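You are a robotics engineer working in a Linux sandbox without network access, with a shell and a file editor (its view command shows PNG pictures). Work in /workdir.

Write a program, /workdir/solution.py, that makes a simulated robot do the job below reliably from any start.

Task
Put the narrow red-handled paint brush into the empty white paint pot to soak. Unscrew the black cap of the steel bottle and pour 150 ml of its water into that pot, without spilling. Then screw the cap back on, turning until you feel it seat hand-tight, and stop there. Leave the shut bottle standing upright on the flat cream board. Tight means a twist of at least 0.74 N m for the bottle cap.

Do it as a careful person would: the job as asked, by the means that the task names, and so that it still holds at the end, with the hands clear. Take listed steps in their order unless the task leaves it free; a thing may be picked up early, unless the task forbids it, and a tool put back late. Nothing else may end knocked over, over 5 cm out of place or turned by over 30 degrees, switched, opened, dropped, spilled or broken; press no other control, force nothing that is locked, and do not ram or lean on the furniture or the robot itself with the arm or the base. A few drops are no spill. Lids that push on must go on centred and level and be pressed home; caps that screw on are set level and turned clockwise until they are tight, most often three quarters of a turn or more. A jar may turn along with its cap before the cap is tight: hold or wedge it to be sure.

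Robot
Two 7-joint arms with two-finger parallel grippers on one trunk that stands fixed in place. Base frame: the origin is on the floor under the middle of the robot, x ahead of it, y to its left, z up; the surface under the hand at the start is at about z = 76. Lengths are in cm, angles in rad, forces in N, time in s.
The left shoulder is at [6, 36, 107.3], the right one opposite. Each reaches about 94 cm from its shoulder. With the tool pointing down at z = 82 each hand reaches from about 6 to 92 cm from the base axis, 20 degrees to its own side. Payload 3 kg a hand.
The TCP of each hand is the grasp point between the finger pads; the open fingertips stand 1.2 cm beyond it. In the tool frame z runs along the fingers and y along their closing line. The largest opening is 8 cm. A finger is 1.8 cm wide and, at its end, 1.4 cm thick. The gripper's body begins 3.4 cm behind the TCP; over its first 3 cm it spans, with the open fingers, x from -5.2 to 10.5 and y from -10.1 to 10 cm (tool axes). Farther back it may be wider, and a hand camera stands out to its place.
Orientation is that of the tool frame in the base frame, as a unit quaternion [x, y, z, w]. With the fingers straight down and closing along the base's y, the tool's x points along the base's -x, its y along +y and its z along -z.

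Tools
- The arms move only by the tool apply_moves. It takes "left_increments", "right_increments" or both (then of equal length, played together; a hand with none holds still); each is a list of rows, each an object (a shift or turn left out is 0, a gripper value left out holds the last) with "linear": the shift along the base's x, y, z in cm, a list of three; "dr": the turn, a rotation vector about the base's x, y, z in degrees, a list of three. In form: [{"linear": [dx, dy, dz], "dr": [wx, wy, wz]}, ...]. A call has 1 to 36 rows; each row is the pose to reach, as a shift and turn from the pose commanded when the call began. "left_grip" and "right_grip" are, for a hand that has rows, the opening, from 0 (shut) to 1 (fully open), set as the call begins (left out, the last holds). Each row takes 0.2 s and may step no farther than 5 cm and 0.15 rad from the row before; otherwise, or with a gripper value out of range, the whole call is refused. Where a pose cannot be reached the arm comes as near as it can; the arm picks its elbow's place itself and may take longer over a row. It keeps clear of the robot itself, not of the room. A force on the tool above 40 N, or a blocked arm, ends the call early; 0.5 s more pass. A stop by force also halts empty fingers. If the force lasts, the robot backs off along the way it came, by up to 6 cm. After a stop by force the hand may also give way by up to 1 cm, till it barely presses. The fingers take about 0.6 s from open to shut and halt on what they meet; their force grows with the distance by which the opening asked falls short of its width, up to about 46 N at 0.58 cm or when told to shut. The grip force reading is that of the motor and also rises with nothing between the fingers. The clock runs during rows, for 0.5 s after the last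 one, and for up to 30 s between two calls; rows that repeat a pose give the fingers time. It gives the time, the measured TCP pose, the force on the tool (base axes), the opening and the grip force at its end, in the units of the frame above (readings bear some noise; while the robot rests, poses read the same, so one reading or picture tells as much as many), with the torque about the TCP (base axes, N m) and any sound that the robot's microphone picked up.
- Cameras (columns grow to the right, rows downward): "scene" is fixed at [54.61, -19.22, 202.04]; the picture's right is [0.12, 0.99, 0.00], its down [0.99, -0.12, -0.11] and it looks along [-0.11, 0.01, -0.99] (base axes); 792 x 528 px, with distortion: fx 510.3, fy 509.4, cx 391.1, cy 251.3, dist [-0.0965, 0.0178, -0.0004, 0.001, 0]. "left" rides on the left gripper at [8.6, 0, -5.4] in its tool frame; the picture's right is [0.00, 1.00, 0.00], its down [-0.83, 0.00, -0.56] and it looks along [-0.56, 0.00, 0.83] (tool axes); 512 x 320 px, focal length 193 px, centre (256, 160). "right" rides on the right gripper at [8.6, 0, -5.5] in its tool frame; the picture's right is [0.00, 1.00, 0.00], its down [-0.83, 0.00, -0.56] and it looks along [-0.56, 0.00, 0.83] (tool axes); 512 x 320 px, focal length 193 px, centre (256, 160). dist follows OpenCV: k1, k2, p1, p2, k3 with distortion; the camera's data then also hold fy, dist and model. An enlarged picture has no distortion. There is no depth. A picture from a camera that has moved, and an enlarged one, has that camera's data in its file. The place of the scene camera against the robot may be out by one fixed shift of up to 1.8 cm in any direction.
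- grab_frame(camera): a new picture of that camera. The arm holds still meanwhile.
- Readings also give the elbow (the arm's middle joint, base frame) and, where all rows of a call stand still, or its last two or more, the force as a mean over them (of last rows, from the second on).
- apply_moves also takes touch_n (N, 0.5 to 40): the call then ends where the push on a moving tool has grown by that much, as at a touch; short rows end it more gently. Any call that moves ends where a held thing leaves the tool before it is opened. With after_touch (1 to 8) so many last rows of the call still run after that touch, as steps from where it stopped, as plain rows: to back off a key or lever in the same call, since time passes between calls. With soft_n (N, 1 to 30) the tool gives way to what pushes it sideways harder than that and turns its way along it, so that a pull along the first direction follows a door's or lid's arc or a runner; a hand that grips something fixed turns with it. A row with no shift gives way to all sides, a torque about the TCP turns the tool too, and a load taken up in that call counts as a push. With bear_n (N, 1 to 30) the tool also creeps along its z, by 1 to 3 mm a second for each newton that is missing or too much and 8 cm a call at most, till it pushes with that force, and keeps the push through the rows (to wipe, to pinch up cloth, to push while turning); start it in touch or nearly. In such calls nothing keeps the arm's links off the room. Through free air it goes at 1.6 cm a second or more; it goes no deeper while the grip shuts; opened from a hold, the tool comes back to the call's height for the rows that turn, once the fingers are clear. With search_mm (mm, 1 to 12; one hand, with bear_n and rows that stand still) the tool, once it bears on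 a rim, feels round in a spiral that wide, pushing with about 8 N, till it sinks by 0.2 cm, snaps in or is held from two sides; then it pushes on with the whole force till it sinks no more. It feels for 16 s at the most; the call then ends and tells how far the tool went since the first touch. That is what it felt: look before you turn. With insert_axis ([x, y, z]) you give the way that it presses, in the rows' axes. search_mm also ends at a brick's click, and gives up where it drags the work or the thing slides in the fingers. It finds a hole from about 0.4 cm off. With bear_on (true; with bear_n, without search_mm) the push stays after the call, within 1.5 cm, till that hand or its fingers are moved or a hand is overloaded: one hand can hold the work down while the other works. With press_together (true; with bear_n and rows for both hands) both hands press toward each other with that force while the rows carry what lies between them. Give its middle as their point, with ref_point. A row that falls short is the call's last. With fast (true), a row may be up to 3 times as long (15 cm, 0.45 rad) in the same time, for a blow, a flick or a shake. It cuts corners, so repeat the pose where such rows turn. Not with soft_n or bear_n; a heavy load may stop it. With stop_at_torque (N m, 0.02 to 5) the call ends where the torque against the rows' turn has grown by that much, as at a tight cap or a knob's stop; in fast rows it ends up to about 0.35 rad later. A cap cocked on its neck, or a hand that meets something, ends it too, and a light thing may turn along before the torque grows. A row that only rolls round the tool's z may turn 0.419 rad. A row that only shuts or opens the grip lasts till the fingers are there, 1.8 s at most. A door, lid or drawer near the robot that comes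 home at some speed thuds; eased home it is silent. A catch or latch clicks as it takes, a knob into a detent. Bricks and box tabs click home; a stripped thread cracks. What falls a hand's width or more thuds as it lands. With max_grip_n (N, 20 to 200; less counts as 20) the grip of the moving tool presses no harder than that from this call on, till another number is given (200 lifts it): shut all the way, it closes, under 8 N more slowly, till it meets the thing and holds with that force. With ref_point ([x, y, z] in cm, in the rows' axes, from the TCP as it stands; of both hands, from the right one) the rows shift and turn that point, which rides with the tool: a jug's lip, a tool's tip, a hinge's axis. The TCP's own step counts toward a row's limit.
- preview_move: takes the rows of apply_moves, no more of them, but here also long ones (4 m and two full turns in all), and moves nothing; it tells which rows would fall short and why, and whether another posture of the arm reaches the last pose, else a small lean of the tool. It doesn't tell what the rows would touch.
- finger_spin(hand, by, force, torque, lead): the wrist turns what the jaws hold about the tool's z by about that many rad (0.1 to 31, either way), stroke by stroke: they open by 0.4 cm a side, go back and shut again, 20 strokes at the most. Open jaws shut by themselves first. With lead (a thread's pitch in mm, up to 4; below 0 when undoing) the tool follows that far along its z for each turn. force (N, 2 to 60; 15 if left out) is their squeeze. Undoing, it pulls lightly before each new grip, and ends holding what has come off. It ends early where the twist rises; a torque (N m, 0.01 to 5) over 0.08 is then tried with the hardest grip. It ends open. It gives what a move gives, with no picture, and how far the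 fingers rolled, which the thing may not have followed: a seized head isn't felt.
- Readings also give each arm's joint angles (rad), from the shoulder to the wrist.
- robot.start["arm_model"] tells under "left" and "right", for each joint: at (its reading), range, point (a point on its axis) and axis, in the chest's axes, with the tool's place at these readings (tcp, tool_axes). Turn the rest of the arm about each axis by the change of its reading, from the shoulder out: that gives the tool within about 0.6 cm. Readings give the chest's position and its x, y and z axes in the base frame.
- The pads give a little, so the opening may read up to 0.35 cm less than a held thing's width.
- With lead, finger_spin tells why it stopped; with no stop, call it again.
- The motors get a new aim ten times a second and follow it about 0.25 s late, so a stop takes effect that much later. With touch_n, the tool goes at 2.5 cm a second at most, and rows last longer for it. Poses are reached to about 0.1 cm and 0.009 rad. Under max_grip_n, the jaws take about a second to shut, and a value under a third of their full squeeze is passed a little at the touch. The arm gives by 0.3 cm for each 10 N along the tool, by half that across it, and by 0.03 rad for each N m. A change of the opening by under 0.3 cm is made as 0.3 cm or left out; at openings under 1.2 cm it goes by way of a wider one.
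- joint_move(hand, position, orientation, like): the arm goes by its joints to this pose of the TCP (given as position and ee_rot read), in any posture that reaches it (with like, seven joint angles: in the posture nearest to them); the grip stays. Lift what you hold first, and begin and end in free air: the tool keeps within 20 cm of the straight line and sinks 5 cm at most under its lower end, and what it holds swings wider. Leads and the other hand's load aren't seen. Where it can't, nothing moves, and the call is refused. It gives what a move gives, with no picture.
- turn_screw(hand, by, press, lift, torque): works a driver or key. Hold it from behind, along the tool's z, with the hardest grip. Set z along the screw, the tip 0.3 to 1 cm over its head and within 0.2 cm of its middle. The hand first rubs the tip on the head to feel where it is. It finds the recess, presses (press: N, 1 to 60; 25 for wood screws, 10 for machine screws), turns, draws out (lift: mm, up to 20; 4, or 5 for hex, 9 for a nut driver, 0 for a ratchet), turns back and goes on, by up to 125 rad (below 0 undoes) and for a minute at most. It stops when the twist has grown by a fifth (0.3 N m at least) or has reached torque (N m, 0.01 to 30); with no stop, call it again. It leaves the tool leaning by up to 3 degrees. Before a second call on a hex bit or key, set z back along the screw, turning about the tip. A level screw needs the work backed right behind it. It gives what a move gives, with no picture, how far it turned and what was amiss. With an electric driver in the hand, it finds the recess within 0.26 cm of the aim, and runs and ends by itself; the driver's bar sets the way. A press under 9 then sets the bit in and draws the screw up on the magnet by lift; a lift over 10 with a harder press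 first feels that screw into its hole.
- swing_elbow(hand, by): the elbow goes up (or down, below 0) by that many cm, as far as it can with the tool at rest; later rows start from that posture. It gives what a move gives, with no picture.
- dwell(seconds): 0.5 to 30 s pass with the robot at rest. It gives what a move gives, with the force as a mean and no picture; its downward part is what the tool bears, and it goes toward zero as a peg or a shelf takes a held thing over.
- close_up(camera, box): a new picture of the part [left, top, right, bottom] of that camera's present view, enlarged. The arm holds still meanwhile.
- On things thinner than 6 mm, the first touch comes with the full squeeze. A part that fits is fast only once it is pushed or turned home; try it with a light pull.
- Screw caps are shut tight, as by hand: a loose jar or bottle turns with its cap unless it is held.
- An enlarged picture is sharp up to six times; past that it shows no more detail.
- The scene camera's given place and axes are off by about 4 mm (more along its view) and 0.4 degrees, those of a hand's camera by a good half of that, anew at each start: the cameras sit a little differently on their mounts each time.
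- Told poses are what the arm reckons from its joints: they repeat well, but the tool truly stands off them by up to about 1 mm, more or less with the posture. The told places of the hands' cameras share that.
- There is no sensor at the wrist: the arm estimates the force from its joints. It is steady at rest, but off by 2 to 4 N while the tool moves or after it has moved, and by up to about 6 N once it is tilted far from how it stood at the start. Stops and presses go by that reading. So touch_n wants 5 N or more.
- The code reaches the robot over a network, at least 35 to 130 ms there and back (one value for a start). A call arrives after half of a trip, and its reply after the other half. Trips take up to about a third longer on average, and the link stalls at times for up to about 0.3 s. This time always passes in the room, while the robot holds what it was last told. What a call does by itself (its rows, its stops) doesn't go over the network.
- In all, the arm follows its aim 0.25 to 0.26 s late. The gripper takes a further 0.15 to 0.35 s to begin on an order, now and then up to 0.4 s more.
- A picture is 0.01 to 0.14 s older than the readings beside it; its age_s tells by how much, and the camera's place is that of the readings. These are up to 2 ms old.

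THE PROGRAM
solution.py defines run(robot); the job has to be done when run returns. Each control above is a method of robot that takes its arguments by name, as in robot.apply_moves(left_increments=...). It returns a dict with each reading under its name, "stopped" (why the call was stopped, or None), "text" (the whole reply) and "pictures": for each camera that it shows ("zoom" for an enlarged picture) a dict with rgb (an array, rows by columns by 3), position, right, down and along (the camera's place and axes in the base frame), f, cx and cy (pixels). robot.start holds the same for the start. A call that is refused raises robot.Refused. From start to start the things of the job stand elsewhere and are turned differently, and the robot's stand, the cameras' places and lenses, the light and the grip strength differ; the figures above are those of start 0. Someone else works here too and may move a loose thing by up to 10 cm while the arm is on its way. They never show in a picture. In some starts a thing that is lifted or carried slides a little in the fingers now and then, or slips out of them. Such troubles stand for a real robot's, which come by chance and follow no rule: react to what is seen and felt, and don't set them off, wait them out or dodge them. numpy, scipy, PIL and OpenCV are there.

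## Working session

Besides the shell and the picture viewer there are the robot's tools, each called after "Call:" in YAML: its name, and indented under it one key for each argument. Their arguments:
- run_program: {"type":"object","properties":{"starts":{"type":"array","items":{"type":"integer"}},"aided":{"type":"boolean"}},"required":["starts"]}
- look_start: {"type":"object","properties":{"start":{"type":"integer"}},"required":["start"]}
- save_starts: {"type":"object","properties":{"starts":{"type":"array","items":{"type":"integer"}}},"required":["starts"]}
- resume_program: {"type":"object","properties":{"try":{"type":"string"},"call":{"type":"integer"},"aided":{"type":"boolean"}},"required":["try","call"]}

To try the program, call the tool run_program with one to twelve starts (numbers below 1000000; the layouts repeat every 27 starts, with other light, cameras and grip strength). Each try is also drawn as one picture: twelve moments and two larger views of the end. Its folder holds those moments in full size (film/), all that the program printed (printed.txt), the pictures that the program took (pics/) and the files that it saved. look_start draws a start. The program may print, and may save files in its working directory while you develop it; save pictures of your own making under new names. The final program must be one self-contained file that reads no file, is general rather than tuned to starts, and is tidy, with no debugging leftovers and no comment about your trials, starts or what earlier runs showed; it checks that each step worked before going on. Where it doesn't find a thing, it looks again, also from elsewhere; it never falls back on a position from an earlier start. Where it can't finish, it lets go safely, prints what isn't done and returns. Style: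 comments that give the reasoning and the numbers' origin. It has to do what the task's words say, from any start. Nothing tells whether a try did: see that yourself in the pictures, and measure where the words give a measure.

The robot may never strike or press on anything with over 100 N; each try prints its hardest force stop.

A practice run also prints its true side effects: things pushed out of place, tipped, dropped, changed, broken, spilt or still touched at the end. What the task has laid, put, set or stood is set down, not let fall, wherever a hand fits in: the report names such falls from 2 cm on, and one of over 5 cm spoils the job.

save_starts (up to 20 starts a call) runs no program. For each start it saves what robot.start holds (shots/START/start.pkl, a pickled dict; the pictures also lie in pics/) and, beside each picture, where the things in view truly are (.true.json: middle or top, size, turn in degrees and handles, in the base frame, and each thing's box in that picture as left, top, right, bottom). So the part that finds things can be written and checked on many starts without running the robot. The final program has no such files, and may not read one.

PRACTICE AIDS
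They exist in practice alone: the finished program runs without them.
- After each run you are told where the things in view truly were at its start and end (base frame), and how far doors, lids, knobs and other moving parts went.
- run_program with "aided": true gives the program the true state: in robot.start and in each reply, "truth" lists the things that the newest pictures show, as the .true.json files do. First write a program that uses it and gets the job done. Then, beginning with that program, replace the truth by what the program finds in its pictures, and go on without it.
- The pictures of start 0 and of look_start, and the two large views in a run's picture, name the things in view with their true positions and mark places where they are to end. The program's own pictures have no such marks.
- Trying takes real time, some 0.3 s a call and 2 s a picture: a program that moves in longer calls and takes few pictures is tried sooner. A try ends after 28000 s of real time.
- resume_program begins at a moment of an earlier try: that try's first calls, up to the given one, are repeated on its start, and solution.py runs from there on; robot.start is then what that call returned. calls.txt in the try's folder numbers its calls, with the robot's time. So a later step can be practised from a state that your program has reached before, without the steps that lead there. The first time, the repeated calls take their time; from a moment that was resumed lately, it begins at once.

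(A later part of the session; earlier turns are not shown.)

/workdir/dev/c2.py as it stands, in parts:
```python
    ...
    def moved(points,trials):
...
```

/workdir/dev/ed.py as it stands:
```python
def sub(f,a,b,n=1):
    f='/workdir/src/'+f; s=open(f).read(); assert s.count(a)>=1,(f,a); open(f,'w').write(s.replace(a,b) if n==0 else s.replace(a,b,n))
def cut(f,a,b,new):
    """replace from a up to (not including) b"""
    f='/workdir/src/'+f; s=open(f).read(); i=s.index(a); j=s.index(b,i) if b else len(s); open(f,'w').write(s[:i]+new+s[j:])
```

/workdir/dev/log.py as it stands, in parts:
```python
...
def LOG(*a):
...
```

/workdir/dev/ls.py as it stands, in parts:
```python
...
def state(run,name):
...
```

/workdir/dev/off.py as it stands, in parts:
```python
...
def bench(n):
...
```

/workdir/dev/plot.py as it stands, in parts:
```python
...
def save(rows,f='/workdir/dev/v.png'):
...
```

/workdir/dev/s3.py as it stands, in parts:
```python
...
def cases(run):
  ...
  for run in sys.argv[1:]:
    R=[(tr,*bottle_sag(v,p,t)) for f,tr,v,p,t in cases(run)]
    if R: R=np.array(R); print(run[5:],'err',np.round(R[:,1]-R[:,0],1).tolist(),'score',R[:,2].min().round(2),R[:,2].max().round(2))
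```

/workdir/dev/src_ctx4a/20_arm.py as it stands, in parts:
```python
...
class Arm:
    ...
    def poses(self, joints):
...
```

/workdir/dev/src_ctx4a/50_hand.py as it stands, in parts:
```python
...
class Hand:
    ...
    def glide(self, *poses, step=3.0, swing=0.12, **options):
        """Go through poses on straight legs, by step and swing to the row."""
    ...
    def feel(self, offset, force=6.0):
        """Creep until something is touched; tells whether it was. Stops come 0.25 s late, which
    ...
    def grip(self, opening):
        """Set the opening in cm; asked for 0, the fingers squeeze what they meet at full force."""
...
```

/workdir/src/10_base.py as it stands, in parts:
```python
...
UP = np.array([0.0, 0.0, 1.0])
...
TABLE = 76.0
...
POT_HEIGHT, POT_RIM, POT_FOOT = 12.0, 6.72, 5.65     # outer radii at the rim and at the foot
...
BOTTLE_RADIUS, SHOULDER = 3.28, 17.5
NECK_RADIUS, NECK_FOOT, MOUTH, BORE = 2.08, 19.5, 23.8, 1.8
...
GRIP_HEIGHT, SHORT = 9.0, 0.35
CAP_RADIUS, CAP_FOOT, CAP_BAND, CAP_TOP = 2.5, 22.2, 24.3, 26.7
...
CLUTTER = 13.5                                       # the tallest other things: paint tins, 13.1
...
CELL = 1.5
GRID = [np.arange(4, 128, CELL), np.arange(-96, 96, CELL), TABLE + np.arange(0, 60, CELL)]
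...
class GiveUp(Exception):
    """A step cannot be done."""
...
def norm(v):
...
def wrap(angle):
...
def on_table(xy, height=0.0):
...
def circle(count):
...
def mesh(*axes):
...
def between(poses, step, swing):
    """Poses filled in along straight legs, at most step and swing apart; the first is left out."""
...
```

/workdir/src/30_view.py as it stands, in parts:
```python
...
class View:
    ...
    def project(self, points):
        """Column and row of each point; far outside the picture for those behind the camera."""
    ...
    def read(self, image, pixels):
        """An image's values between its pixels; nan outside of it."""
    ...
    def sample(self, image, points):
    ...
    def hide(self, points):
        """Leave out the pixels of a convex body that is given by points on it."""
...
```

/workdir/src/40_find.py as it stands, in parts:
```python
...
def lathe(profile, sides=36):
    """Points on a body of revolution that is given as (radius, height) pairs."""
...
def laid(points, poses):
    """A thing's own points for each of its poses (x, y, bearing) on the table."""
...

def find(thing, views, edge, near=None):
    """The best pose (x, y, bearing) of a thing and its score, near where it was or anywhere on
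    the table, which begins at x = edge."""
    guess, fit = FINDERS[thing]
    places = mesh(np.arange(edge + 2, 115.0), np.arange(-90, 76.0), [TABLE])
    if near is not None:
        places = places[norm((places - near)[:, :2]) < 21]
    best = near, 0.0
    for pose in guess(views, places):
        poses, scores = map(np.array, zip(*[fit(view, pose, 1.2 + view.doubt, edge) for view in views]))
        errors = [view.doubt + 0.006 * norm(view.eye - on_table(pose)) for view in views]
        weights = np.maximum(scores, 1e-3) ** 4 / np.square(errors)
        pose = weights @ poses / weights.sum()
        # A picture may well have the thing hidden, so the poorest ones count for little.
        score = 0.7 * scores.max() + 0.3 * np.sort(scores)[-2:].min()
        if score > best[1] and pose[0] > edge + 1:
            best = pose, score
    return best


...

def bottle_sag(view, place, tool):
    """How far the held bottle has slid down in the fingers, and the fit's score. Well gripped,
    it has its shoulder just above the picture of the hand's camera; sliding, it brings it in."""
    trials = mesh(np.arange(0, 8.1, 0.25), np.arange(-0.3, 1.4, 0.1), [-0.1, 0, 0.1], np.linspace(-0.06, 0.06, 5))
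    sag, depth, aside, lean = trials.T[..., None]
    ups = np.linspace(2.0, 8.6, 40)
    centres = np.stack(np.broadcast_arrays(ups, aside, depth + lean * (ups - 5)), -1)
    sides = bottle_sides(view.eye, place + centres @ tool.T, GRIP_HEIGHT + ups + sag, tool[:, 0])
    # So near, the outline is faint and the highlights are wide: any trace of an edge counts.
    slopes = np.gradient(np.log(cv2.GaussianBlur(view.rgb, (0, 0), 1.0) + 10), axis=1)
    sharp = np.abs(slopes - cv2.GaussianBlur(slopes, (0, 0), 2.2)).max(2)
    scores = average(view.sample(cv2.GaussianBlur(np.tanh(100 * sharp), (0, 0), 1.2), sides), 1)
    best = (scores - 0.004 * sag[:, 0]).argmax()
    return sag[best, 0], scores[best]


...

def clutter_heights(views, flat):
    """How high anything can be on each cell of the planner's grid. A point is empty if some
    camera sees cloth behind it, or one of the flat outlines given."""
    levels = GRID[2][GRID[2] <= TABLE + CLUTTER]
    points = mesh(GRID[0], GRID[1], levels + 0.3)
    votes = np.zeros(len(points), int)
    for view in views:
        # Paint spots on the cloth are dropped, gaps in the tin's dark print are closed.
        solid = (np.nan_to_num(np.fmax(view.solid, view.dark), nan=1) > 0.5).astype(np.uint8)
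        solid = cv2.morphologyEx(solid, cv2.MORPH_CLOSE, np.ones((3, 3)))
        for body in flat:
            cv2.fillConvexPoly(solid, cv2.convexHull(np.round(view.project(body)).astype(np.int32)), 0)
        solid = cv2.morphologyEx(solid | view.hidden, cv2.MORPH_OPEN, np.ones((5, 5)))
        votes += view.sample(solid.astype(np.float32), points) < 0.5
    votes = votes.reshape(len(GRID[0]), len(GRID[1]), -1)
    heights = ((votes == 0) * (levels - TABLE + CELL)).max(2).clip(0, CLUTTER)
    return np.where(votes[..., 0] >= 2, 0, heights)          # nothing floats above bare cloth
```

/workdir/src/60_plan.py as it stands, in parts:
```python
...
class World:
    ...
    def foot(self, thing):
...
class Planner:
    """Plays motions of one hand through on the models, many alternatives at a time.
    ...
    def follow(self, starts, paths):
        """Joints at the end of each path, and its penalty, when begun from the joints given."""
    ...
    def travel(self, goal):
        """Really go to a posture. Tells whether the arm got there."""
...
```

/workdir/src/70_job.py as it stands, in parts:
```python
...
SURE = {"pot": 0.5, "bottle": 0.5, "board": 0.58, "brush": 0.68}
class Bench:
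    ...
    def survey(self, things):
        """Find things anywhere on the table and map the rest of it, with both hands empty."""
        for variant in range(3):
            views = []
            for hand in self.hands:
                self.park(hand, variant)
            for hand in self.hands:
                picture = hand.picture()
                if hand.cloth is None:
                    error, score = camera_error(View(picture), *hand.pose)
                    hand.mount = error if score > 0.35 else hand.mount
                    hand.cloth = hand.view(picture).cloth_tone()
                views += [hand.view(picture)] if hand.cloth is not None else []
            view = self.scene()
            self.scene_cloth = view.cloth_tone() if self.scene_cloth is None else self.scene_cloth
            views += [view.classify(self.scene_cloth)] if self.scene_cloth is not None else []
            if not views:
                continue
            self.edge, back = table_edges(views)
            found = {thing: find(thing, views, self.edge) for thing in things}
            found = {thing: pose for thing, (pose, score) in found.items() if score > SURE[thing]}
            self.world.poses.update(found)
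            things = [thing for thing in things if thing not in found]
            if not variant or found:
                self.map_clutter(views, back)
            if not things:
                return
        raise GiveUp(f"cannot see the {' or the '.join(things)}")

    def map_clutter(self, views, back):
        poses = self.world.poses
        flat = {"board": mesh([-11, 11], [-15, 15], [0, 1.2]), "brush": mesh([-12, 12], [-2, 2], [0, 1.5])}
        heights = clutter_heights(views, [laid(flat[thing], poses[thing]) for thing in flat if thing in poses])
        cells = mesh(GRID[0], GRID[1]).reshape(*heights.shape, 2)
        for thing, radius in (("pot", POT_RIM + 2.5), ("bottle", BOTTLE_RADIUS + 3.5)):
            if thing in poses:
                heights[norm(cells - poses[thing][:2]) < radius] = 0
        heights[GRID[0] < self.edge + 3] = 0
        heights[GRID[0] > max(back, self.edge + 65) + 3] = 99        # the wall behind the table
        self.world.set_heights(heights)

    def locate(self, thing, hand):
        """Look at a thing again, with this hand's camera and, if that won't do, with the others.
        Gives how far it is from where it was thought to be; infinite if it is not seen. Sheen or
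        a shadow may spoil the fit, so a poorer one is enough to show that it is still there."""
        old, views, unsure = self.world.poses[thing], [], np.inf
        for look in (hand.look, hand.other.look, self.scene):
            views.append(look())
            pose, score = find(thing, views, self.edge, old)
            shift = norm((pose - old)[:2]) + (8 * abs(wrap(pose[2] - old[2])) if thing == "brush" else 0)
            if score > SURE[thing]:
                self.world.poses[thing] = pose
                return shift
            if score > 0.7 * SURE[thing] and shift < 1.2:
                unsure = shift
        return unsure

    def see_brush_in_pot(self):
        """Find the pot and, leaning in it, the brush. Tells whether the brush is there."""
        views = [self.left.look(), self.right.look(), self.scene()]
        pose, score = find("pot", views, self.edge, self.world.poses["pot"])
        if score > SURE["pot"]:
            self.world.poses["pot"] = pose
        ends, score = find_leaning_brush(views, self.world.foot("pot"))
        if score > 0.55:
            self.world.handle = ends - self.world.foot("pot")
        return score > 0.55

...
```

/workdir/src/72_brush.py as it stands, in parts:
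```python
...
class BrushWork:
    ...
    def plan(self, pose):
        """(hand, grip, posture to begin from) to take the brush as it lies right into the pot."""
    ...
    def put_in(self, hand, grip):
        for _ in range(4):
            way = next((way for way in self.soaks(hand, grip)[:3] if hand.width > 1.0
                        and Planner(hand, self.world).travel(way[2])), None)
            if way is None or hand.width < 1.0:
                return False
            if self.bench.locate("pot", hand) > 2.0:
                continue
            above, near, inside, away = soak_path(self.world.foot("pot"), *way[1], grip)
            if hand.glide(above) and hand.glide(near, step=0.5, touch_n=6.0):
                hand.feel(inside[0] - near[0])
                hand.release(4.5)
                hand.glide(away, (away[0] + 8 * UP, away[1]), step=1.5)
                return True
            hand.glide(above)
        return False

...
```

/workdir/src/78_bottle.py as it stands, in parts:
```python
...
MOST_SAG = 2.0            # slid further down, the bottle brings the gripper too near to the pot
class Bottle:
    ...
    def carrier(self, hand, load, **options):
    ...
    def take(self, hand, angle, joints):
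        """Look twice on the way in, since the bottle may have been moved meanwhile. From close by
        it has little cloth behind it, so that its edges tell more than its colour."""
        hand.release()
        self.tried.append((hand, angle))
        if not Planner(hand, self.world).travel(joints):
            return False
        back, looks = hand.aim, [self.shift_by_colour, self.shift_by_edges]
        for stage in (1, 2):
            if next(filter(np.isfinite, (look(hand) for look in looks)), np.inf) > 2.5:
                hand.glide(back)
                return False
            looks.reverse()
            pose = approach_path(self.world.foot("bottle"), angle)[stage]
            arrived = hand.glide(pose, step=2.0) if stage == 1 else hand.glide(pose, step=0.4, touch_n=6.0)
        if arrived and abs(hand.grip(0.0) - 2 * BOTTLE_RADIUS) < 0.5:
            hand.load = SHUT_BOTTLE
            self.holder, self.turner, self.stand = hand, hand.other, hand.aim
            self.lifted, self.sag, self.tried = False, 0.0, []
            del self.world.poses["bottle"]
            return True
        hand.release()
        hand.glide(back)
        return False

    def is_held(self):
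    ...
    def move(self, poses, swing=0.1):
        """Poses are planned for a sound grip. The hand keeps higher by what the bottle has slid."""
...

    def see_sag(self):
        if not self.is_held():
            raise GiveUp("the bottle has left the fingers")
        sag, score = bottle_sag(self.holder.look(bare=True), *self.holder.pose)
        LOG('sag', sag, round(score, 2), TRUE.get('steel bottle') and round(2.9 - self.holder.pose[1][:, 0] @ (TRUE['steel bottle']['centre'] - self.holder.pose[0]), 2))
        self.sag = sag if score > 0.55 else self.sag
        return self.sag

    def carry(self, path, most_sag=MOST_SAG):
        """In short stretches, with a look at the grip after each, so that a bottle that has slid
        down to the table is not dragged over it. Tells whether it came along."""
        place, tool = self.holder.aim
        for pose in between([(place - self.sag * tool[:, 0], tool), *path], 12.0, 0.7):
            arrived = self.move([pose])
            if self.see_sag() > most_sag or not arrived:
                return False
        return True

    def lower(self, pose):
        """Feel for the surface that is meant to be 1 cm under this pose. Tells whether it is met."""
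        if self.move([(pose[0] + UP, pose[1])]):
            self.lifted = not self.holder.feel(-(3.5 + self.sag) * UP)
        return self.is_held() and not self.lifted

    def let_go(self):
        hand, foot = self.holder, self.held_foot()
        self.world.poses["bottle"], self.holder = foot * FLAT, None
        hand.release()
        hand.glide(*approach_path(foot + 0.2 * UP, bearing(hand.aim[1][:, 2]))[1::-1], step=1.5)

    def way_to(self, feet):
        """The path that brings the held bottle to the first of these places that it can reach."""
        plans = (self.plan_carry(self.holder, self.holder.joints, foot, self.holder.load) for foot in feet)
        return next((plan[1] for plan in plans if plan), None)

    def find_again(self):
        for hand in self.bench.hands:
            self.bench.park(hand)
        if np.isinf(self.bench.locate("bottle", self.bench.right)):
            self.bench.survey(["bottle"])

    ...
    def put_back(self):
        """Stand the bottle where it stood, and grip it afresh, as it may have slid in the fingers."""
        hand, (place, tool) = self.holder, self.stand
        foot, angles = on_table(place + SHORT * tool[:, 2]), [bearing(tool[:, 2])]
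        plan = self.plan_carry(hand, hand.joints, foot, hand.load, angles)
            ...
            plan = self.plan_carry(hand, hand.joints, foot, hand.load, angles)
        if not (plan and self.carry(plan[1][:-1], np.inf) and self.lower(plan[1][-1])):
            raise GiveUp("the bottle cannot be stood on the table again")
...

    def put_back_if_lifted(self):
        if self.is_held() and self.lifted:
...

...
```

```bash
cd /workdir && sed -n '14,24p' runs/032_start52/log.txt | sed 's/ M \[[^]]*\]//' | cut -c1-130; sed -n '/STATE open/,$p' runs/032_start58/log.txt | sed 's/ M \[[^]]*\]//' | cut -c1-130 | grep -A22 -m1 -B4 "^sag" ; cat > /tmp/a.py <<'EOF'
exec(open('/workdir/dev/s3.py').read().split("if __name__")[0])
ims=[]
for f,tr,v,p,t in cases('runs/032_start58'):
    if tr>3: ims.append(v.rgb.astype(np.uint8)); print(f,tr)
exec(open('/workdir/dev/ls.py').read())
B,W=state('runs/032_start61','brush'); H=(B.world.room==0).sum(2)*1.5
im=cv2.applyColorMap(np.clip(H*16,0,255).astype(np.uint8),cv2.COLORMAP_JET)[...,::-1].copy(); im=cv2.resize(im,None,fx=4,fy=4,interpolation=0)
for k,p in B.world.poses.items(): cv2.circle(im,(int((p[1]+96)/1.5*4+2),int((p[0]-4)/1.5*4+2)),9,(255,255,255),1)
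Image.fromarray(np.vstack([np.hstack(ims[:2]),np.hstack([ims[2],im[:320,:512]])])).save('dev/v.png'); print(B.edge)
EOF
python3 /tmp/a.py
```

```text
  <plan 2.6s (right, (-8.5, -0.15, 0.0), ([ 1.14, 0.89, -0.02, 1.24, 0.04, 0.87, -3.28]))
#6 joint t14.0 R34 r [32.16, -42.54, 143.49] F [-0.3, 0.6, 0.0] w 8.0 q [-0.48, -0.72, -0.04, 1.81, 0.36, 1.94, -0.34] 
#7 joint t15.7 R37 r [29.59, -46.54, 156.59] F [-1.3, 0.7, 0.7] w 8.0 q [-1.06, -0.61, 0.06, 1.38, 0.62, 2.06, -0.78] 
#8 joint t17.5 R40 r [44.7, -54.99, 157.36] F [-1.3, 0.3, 0.6] w 8.0 q [-0.83, -0.18, 0.06, 1.09, 0.62, 1.85, -1.5] 
#9 joint t19.2 R42 r [65.19, -53.17, 150.93] F [-2.0, 0.6, 0.5] w 8.0 q [-0.45, 0.26, -0.01, 0.78, 0.54, 1.62, -2.19] 
#10 joint t20.9 R46 r [82.77, -37.79, 138.57] F [-1.0, 0.1, 0.9] w 8.0 q [-0.1, 0.67, -0.06, 0.5, 0.48, 1.39, -2.89] 
#11 joint t22.6 R48 r [76.93, 6.58, 113.5] F [-1.4, 0.6, 0.5] w 8.0 q [0.52, 0.78, -0.03, 0.86, 0.25, 1.14, -3.08] 
MOVED paint pot [55.0, 22.1, 82.0] [57.4, 28.5, 82.0] 176.0 177.0 0
#12 joint t24.4 R51 r [39.23, 35.11, 88.58] F [0.2, -0.5, 0.1] w 8.0 q [1.11, 0.89, 0.04, 1.24, -0.01, 0.87, -3.26] 
#13 apply t26.0 R54 r [39.3, 35.01, 88.58] F [0.2, 0.1, 0.0] w 5.0 q [1.1, 0.88, 0.04, 1.24, -0.01, 0.87, -3.26] {'right_grip': 0.
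#14 pic right R55
  find pot 1 [ 87.34 -24.76   0.  ] 0.8 err [-0.06  0.54] 
#145 apply t250.7 R671 r [68.38, -8.2, 88.92] F [-1.6, -1.7, -5.7] w 6.5 q [0.42, 0.7, 0.25, 1.96, -2.18, 1.41, -0.5] 
    held bottle [ 2.98 -0.02  0.33] tilt 0 0
#146 pic right R673
sag 0.0 0.73 -0.08
#147 apply t253.1 R691 r [70.67, -16.29, 89.13] F [-1.4, 1.1, 2.3] w 6.44 q [0.32, 0.66, 0.2, 2.03, -2.25, 1.36, -0.44] 
    held bottle [-1.13 -0.06 -0.1 ] tilt 3 0
#148 pic right R693
sag 4.0 0.74 4.03
#149 apply t255.2 R707 r [70.71, -16.36, 92.91] F [-2.5, -2.2, -7.1] w 6.44 q [0.31, 0.57, 0.2, 2.06, -2.23, 1.32, -0.48] 
    held bottle [-4.71  0.03 -0.22] tilt 2 0
#150 pic right R708
sag 0.25 0.68 7.61
#151 apply t256.9 R717 r [70.61, -14.12, 92.58] F [-1.3, -1.3, -4.8] w 6.44 q [0.36, 0.61, 0.2, 2.02, -2.2, 1.37, -0.52]  !! stopp
    held bottle [-4.49  0.09  0.07] tilt 4 2
#152 pic right R719
sag 0.0 0.7 7.39
GIVEUP the bottle cannot be stood on the table again
#153 apply t258.5 R741 r [71.23, -14.66, 92.4] F [-2.7, -2.1, -0.8] w 6.44 q [0.36, 0.62, 0.19, 2.0, -2.22, 1.38, -0.51]  !! stopp
    held bottle [-4.4   0.02 -0.18] tilt 2 3
#154 pic right R743
sag 0.0 0.7 7.3
GIVEUP the bottle cannot be stood on the table again
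#155 joint t261.4 R756 l [84.04, 11.74, 98.74] F [1.2, -1.2, -0.7] w 4.95 q [0.16, 0.9, 0.13, 1.0, 0.3, 1.05, 1.14] 
    held le cap [ 0.66  0.01 -0.74] tilt 25 24
#156 joint t263.1 R765 l [79.12, 32.05, 95.98] F [0.5, -0.3, 0.2] w 4.95 q [0.03, 0.69, 0.03, 1.34, -0.02, 1.12, 0.45] 
    held le cap [ 0.67  0.   -0.82] tilt 1 0
runs/032_start58/pics/175_right.png 4.03
runs/032_start58/pics/177_right.png 7.61
runs/032_start58/pics/179_right.png 7.39
runs/032_start58/pics/181_right.png 7.3
23.0
```

View /workdir/dev/v.png

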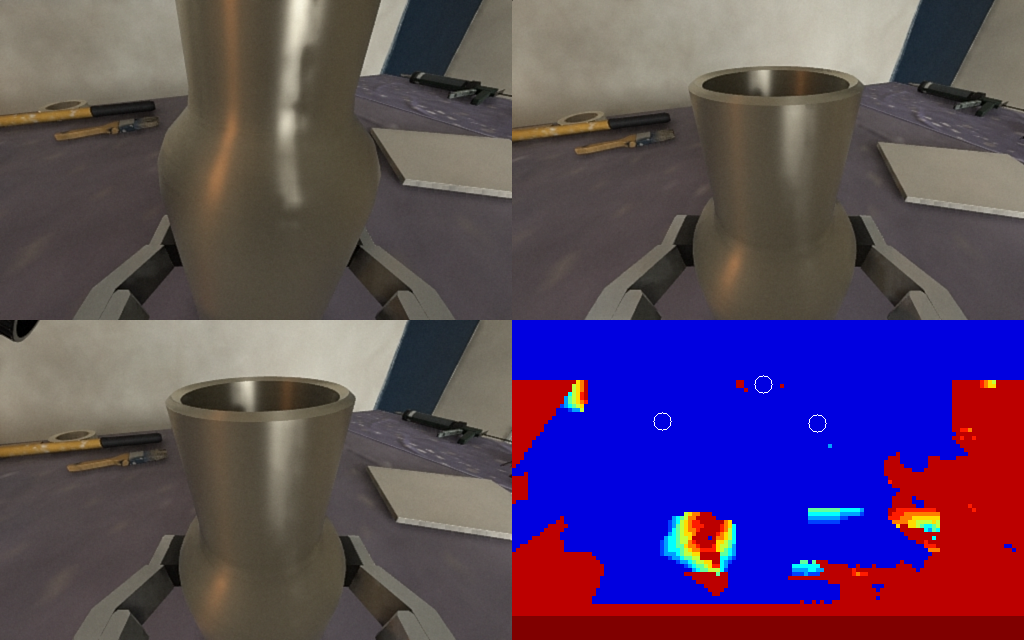

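```bash
cd /workdir && cat > /tmp/e.py <<'EOF'
exec(open('/workdir/dev/ed.py').read())
# sag
sub('40_find.py','def bottle_sag(view, place, tool):','def bottle_sag(view, place, tool, least):')
sub('40_find.py','mesh(np.arange(0, 8.1, 0.25), np.arange(-0.3, 1.4, 0.1), [-0.1, 0, 0.1], np.linspace(-0.06, 0.06, 5))',
 'mesh(np.arange(least, 8.6, 0.25), np.arange(-0.3, 1.4, 0.1), [-0.1, 0, 0.1], np.linspace(-0.06, 0.06, 5))')
sub('40_find.py','    ups = np.linspace(2.0, 8.6, 40)\n    centres = np.stack(np.broadcast_arrays(ups, aside, depth + lean * (ups - 5)), -1)',
 '    ups = 2.0 + np.linspace(0, 1, 40) * np.minimum(6.6, MOUTH - GRIP_HEIGHT - sag - 2.3)\n    centres = np.stack(np.broadcast_arrays(ups, aside, depth + lean * (ups - 5)), -1)')
# find: the old pose is a candidate
sub('40_find.py','''    best = near, 0.0
    for pose in guess(views, places):
''','''    best = near, 0.0
    for pose in guess(views, places) + ([] if near is None else [near]):
''')
sub('40_find.py','''        if score > best[1] and pose[0] > edge + 1:
''','''        if near is not None and shift_of(thing, near, pose) > 2.5:
            score -= 0.08                    # a half-hidden thing fits in other ways too
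        if score > best[1] and pose[0] > edge + 1:
''')
sub('40_find.py','def find(thing','''def shift_of(thing, old, new):
    """How far a thing's points lie apart in two poses, roughly. The board has no front or back."""
    swing = {"brush": 8 * wrap(new[2] - old[2]), "board": 4 * wrap(2 * (new[2] - old[2]))}
    return norm((new - old)[:2]) + abs(swing.get(thing, 0))


def find(thing''')
cut('70_job.py','    def locate(self','    def see_brush_in_pot(','''    def locate(self, thing, hand):
        """Look at a thing again, with this hand's camera and, if that won't do, with the others.
        Gives how far it is from where it was thought to be; infinite if it is not seen. It takes
        all cameras to believe that it has moved, while a poor fit shows that it is still there."""
        old, views, unsure = self.world.poses[thing], [], np.inf
        for look in (hand.look, hand.other.look, self.scene):
            views.append(look())
            pose, score = find(thing, views, self.edge, old)
            shift = shift_of(thing, old, pose)
            if score > SURE[thing] and (shift < 2.5 or len(views) == 3):
                self.world.poses[thing] = pose
                return shift
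            if score > 0.7 * SURE[thing] and shift < 1.2:
                unsure = shift
        return unsure

    def way_has_changed(self, hand, thing):
        """Whether a tall thing near the hand, other than the one it is after, has been moved."""
        near = [other for other in ("pot", "bottle") if other != thing and other in self.world.poses
                and norm((self.world.foot(other) - hand.pose[0])[:2]) < 30]
        return any(2.5 < self.locate(other, hand) < np.inf for other in near)

''')
sub('72_brush.py','''        if not Planner(hand, self.world).travel(joints):
            return False
        hand.grip(5.0)''','''        if not Planner(hand, self.world).travel(joints) or self.bench.way_has_changed(hand, "brush"):
            return False
        hand.grip(5.0)''')
sub('72_brush.py','if self.bench.locate("pot", hand) > 2.0:','if self.bench.locate("pot", hand) > 2.0 or self.bench.way_has_changed(hand, "pot"):')
sub('78_bottle.py','''        if not Planner(hand, self.world).travel(joints):
            return False
        back, looks''','''        if not Planner(hand, self.world).travel(joints) or self.bench.way_has_changed(hand, "bottle"):
            return False
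        back, looks''')
# clutter
cut('40_find.py','def clutter_heights(',None,'''def clutter_heights(views, flat, tall):
    """How high anything can be on each cell of the planner's grid. A point is empty if some
    camera sees cloth behind it, or one of the flat outlines given. Nothing floats, so a cell is
    empty if two cameras see its cloth, or one while the robot or the tall things hide it from the rest."""
    levels = GRID[2][GRID[2] <= TABLE + CLUTTER]
    points = mesh(GRID[0], GRID[1], levels + 0.3).reshape(len(GRID[0]), len(GRID[1]), -1, 3)
    votes = doubts = 0
    for view in views:
        # Paint spots on the cloth are dropped, gaps in the tin's dark print are closed.
        solid = (np.nan_to_num(np.fmax(view.solid, view.dark), nan=1) > 0.5).astype(np.uint8)
        solid = cv2.morphologyEx(solid, cv2.MORPH_CLOSE, np.ones((3, 3)))
        for body in flat:
            cv2.fillConvexPoly(solid, cv2.convexHull(np.round(view.project(body)).astype(np.int32)), 0)
        solid = cv2.morphologyEx(solid | view.hidden, cv2.MORPH_OPEN, np.ones((5, 5)))
        votes += view.sample(solid.astype(np.float32), points) < 0.5
        for body in tall:
            view.hide(body)
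        doubts += view.sample(np.float32(solid > view.hidden), points[:, :, 0]) > 0.5
    heights = ((votes == 0) * (levels - TABLE + CELL)).max(2).clip(0, CLUTTER)
    return np.where(votes[..., 0] >= np.where(doubts, 2, 1), 0, heights)


''')
cut('70_job.py','    def map_clutter(','        self.edge, back' if False else '        heights[GRID[0] < self','''    def map_clutter(self, views, back):
        """The job's things are cut out of the map with some room to spare, as they may be moved."""
        poses = self.world.poses
        flat = {"board": mesh([-11, 11], [-15, 15], [0, 1.2]), "brush": mesh([-12, 12], [-2, 2], [0, 1.5])}
        tall = {"pot": lathe([(POT_RIM + 1, 0), (POT_RIM + 1, POT_HEIGHT + 1)]),
                "bottle": lathe([(BOTTLE_RADIUS + 1.5, 0), (BOTTLE_RADIUS + 1.5, CAP_TOP)])}
        heights = clutter_heights(views, *[[laid(bodies[thing], poses[thing]) for thing in bodies if thing in poses]
                                           for bodies in (flat, tall)])
        cells = mesh(GRID[0], GRID[1]).reshape(*heights.shape, 2)
        for thing, radius in (("pot", POT_RIM + 2.5), ("bottle", BOTTLE_RADIUS + 3.5)):
            if thing in poses:
                heights[norm(cells - poses[thing][:2]) < radius] = 0
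''')
# regrip
cut('78_bottle.py','    def see_sag(self):','    def lower(self','''    def see_sag(self):
        """It can only slide further. Past 8.5 cm the fingers close in on the shoulder and the neck."""
        hand = self.holder
        if hand.width < 2 * NECK_RADIUS - 0.6:
            raise GiveUp("the bottle has left the fingers")
        sag, score = bottle_sag(hand.look(bare=True), *hand.pose, np.clip(self.sag - 1, 0, 8))
        LOG('sag', sag, round(score, 2), TRUE.get('steel bottle') and round(2.9 - self.holder.pose[1][:, 0] @ (TRUE['steel bottle']['centre'] - self.holder.pose[0]), 2))
        self.sag = 11.0 if not self.is_held() else sag if score > 0.55 else self.sag
        return self.sag

    def regrip(self):
        """Stand the bottle down right where it is, if there is room, and grip it afresh. The
        fingers stay close round it meanwhile, so that it cannot topple."""
        hand = self.holder
        low = on_table(hand.aim[0], GRIP_HEIGHT), hand.aim[1]
        planner = self.carrier(hand, hand.load, margin=0.3, spare=0.02)
        if np.isinf(planner.follow(hand.joints, [[low]])[1][0]):
            return False
        gap = hand.aim[0][2] - low[0][2] - self.sag
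        if gap > 3:
            hand.shift((2 - gap) * UP, step=0.5, touch_n=8.0)
        hand.feel(low[0] - 0.5 * UP - hand.aim[0])
        LOG('regrip', hand.pose[0] - low[0])
        hand.grip(2 * BOTTLE_RADIUS + 0.8)
        hand.glide(low, step=0.8)
        hand.grip(0.0)
        self.lifted, self.sag = False, 0.0
        return self.is_held()

    def carry(self, path, most_sag=MOST_SAG):
        """In short stretches, with a look at the grip after each, so that a bottle that has slid
        down to the table is not dragged over it. Tells whether it came along."""
        place, tool = self.holder.aim
        for pose in between([(place - self.sag * tool[:, 0], tool), *path], 12.0, 0.7):
            arrived = self.move([pose])
            for _ in range(3):
                if self.see_sag() <= MOST_SAG or not self.regrip():
                    break
                arrived = self.move([pose])
            if self.sag > most_sag or not arrived:
                return False
        return True

''')
cut('78_bottle.py','        if not (plan and self.carry(plan[1][:-1], np.inf)','    def put_back_if_lifted','''        if not (plan and self.carry(plan[1][:-1], np.inf) and self.regrip()):
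            raise GiveUp("the bottle cannot be stood on the table again")

''')
EOF
python3 /tmp/e.py; sed -i 's/bottle_sag(v,p,t)/bottle_sag(v,p,t,0)/' dev/s3.py; python3 dev/s3.py runs/032_start58 runs/028_start19 runs/028_start22 runs/027_start16 runs/028_start20; grep -h "^sag" runs/03[0-2]*/log.txt | awk '{d=$2-$4; if(d>0.7||d<-0.7||$3<0.7) print}' | head -20; grep -c "^sag" runs/03[0-2]*/log.txt | awk -F: '{s+=$2} END{print s}'
```

```text
032_start58 err [-0.0, 0.0, 0.0, 0.1, 0.2, -0.1, -0.1, -0.0] score 0.73 0.87
028_start19 err [-0.2, -0.1, -0.1, -0.1, -0.0, 0.0, 0.0, 0.0, 0.0, 0.0, 0.1, 0.1, -0.0, 0.0, -0.0, 0.5, 0.3, 0.0, 0.1, 0.0, -0.1, -0.0] score 0.85 0.91
028_start22 err [0.2, 0.1, 0.1, 0.1, 0.3, -0.0, 0.0, -0.0, 0.0, 0.0, 0.1, 0.1, 0.0, 0.0, 0.0, -0.0, 0.2, 0.0, -0.0, -0.0, 0.0, 0.0, -0.1, -0.1] score 0.85 0.91
027_start16 err [-0.0, -0.0, 0.0, 0.0, -0.1, -0.0, -0.1, -0.0, 0.0, -0.0, 0.0, 0.0, -0.0, 0.3, 0.4, 0.3, 0.1, 0.5, 0.2, 0.0, 0.1, 0.0] score 0.71 0.91
028_start20 err [0.0, 0.3, 0.0, 0.1, -0.3, 0.0, 0.2, 0.2, 0.2, 0.1, 0.3, 0.3, 0.3, 0.3] score 0.82 0.92
sag 0.75 0.86 0.04
sag 1.25 0.76 -0.03
sag 1.25 0.76 -0.08
sag 0.0 0.68 0.08
sag 0.75 0.77 -0.01
sag 0.25 0.68 7.61
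sag 0.0 0.7 7.39
sag 0.0 0.7 7.3
sag 0.75 0.82 -0.05
381
```

```bash
cd /workdir; ls; wc -l src/*.py; cat dev/build.sh; cat dev/t4.py; cat dev/log.py
```

```text
dev
pics
runs
shots
solution.py
src
start0
   147 src/10_base.py
    86 src/20_arm.py
   145 src/30_view.py
   402 src/40_find.py
   165 src/50_hand.py
   168 src/60_plan.py
   130 src/70_job.py
   175 src/72_brush.py
    90 src/74_moves.py
    84 src/76_gauge.py
   324 src/78_bottle.py
   189 src/80_cap.py
    96 src/82_pour.py
    43 src/90_run.py
  2244 total
#!/bin/bash
cd /workdir; cat src/*.py "$@" > solution.py; python3 -c "import ast;ast.parse(open('solution.py').read())"; wc -l solution.py
def dump(W,Q):
    H,w=W.holder,W.world; pot=w.foot('pot'); P=W.carrier(H,OPEN_BOTTLE); _,toward,side=Q.way
    opts=[pot+d*heading(a)+z*UP for d in (19,24) for a in BEARINGS for z in (0,6)]
    paths=[[(H.aim[0]+14*UP,H.aim[1]),(pour_pose(o,toward,side,0)[0]*FLAT+(H.aim[0][2]+14)*UP,H.aim[1])]+[pour_pose(o,toward,side,t) for t in TILTS[1:]] for o in opts]
    for p in paths: p.append((p[-1][0]+6*UP,pour_pose(pot,toward,side,np.radians(122))[1]))
    _,c=P.follow(H.joints,paths); c+=[3*(segment_distance(pot,o,o+14*heading(toward))<13) for o in opts]; k=c.argmin(); LOG('dump',c[k],opts[k])
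    a=H.aim; H.glide(*paths[k],step=3,swing=0.14); H.wait(3); H.glide(*paths[k][-2::-1],a,step=3,swing=0.14)
_O={}
def _keep(cls,key):
    f=cls.__init__
    def g(self,*a): f(self,*a); _O[key]=self
    cls.__init__=g
_keep(Bench,'B');_keep(Bottle,'W');_keep(Cap,'C');_keep(Pour,'P')
def _after(cls,n,name):
    f=getattr(cls,n)
    def g(self,*a):
        r=f(self,*a); save_state(_O['B'],name,_O['W'],_O['C'],_O['P']); return r
    setattr(cls,n,g)
for a in((BrushWork,'run','brush'),(Bottle,'hold','hold'),(Cap,'unscrew','open'),(Pour,'run','poured'),(Cap,'screw_on','shut')): _after(*a)
_run=run
def run(robot):
    """MODE: D dry, W wet"""
    if MODE=='D': Pour.dose=lambda P:P.tip_to(TILTS[3],0.1)
    try: _run(robot)
    except Exception as e:
        import traceback; LOG(traceback.format_exc()); print('EXC',repr(e))
MODE='W'
# ---- dev logging (goes to log.txt in the run folder)
import pickle,time as _time
_F=[None]; _T0=_time.time(); DRY=False
def LOG(*a):
    if _F[0] is None: _F[0]=open('log.txt','w')
    print(*a,file=_F[0],flush=True)
np.set_printoptions(precision=2,suppress=True,linewidth=200)
_call=Hand.call
_N=[0]; TRUE={}
_NAMES=dict(pot='paint pot',bottle='steel bottle',board='sample board',brush='narrow paint brush',cap='bottle cap')
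def _logged(self,control,**a):
    try: r=_call(self,control,**a)
    except self.robot.Refused as e:
        _N[0]+=1; LOG('REFUSED',control,self.name,e); raise
    _N[0]+=1; h=self.name
    for t in r.get('truth',[]):
        o=TRUE.get(t['name'])
        if o and norm(np.array(o['centre'])-t['centre'])>1.5 and min(norm(x.pose[0]-t['centre']) for x in(self,self.other))>16: LOG('MOVED',t['name'],o['centre'],t['centre'],o.get('yaw'),t.get('yaw'),t.get('tilt'))
    TRUE.update({t['name']:t for t in r.get('truth',[])})
    if control not in('grab_frame','close_up'):
        extra=[l for l in r['text'].split('\n') if not l.startswith(('left_','right_','chest','time','left joints','right joints','stops so far'))]
        opt={k:v for k,v in a.items() if k not in('position','orientation','like','hand') and 'increments' not in k}
        LOG(f"#{_N[0]} {control[:5]} t{r.get('time')} R{int(_time.time()-_T0)} {h[0]}",r.get(h+'_position'),'F',r.get(h+'_ft_force'),'M',r.get(h+'_moment'),'w',r.get(h+'_grip_width'),'q',np.round(r.get(h+'_joint angles'),2).tolist(),opt or '',*(extra and ['!!']+extra))
        for hh in (self,):
            for nm in ('steel bottle','bottle cap','narrow paint brush'):
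                t=[t for t in r.get('truth',[]) if t['name']==nm]
                if t and len(hh.load) and norm(np.array(t[0]['centre'])-hh.pose[0])<10: LOG('    held',nm[-6:],hh.pose[1].T@(t[0]['centre']-hh.pose[0]),'tilt',t[0].get('tilt'),round(np.degrees(np.arccos(min(1,np.abs(hh.pose[1][2,[0,2]]).max())))))
    else: LOG(f"#{_N[0]} pic {a.get('camera')} R{int(_time.time()-_T0)}")
    return r
Hand.call=_logged
_find=find
def find(thing,views,edge,near=None):
    p,s=_find(thing,views,edge,near); t=TRUE.get(_NAMES[thing])
    LOG('  find',thing,len(views),p,round(s,2),*(['err',p[:2]-t['centre'][:2],round(np.degrees(wrap(p[2]-np.radians(t['yaw']))),1) if thing=='brush' else ''] if t and p is not None else []))
    return p,s
def _trace(cls,*names):
    for n in names:
        def mk(f,n=n):
            def g(*a,**k):
                t=_time.process_time(); r=f(*a,**k); s=repr(r).replace('\n',' ').replace('array','').replace('np.float64','').replace('  ',' ')
                LOG(f'  <{n} {_time.process_time()-t:.1f}s',s[:170]); return r
            return g
        if isinstance(cls,dict): cls[n]=mk(cls[n])
        else: setattr(cls,n,mk(getattr(cls,n)))
Hand.__repr__=lambda s:s.name
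_trace(globals(),'camera_error','find_leaning_brush','table_edges')
_trace(BrushWork,'plan','pick','put_in','lay_down')
_trace(Bottle,'plan_hold','take','plan_move','plan_work','lower','stands_on_board')
_trace(Cap,'go_over','lift_off')
_gi=GiveUp.__init__
GiveUp.__init__=lambda s,*a:(LOG('GIVEUP',*a),_gi(s,*a))[1]
def _plain(o):
    return {k:(v.name if isinstance(v,Hand) else v) for k,v in vars(o).items() if k not in('bench','world','gauge','bottle','dose')}
def save_state(B,name,W=None,C=None,P=None):
    c=_plain(C) if C else {}
    if c.get('seen'): c['seen']=(vars(c['seen'][0]),*c['seen'][1:])
    pickle.dump(dict(n=_N[0],world=vars(B.world),edge=B.edge,scene=B.scene_cloth,w=_plain(W) if W else {},c=c,p=_plain(P) if P else {},hands=[{k:v for k,v in vars(h).items() if k not in('robot','other','readings','arm')} for h in B.hands]),open(name+'.pkl','wb')); LOG('STATE',name,_N[0])
def load_state(robot,path):
    S=pickle.load(open(path,'rb'))
    st=pickle.load(open(path.rsplit('/',1)[0]+'/start.pkl','rb')); rd=dict(st); rd.update(robot.start)
    class Rb:
        start=st
        def __getattr__(s,k): return getattr(robot,k)
    B=Bench.__new__(Bench); B.left,B.right=B.hands=[Hand(Rb(),k,rd) for k in('left','right')]; B.left.other,B.right.other=B.right,B.left
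    B.world=World.__new__(World); vars(B.world).update(S['world']); B.edge=S['edge']; B.scene_cloth=S['scene']; _N[0]=S['n']
    for h,d in zip(B.hands,S['hands']): vars(h).update(d)
    W=Bottle(B); C=Cap(W); P=Pour(W)
    for k,v in S['w'].items(): setattr(W,k,getattr(B,v) if isinstance(v,str) and v in('left','right') else v)
    vars(C).update(S['c']); vars(P).update(S['p'])
    if C.seen: v=View.__new__(View); vars(v).update(C.seen[0]); C.seen=(v,*C.seen[1:])
    pickle.dump(st,open('start.pkl','wb'))
    return B,W,C,P
_init=Bench.__init__
def _init2(self,robot):
    pickle.dump({k:v for k,v in robot.start.items() if k!='pictures'},open('start.pkl','wb')); _init(self,robot)
Bench.__init__=_init2
```

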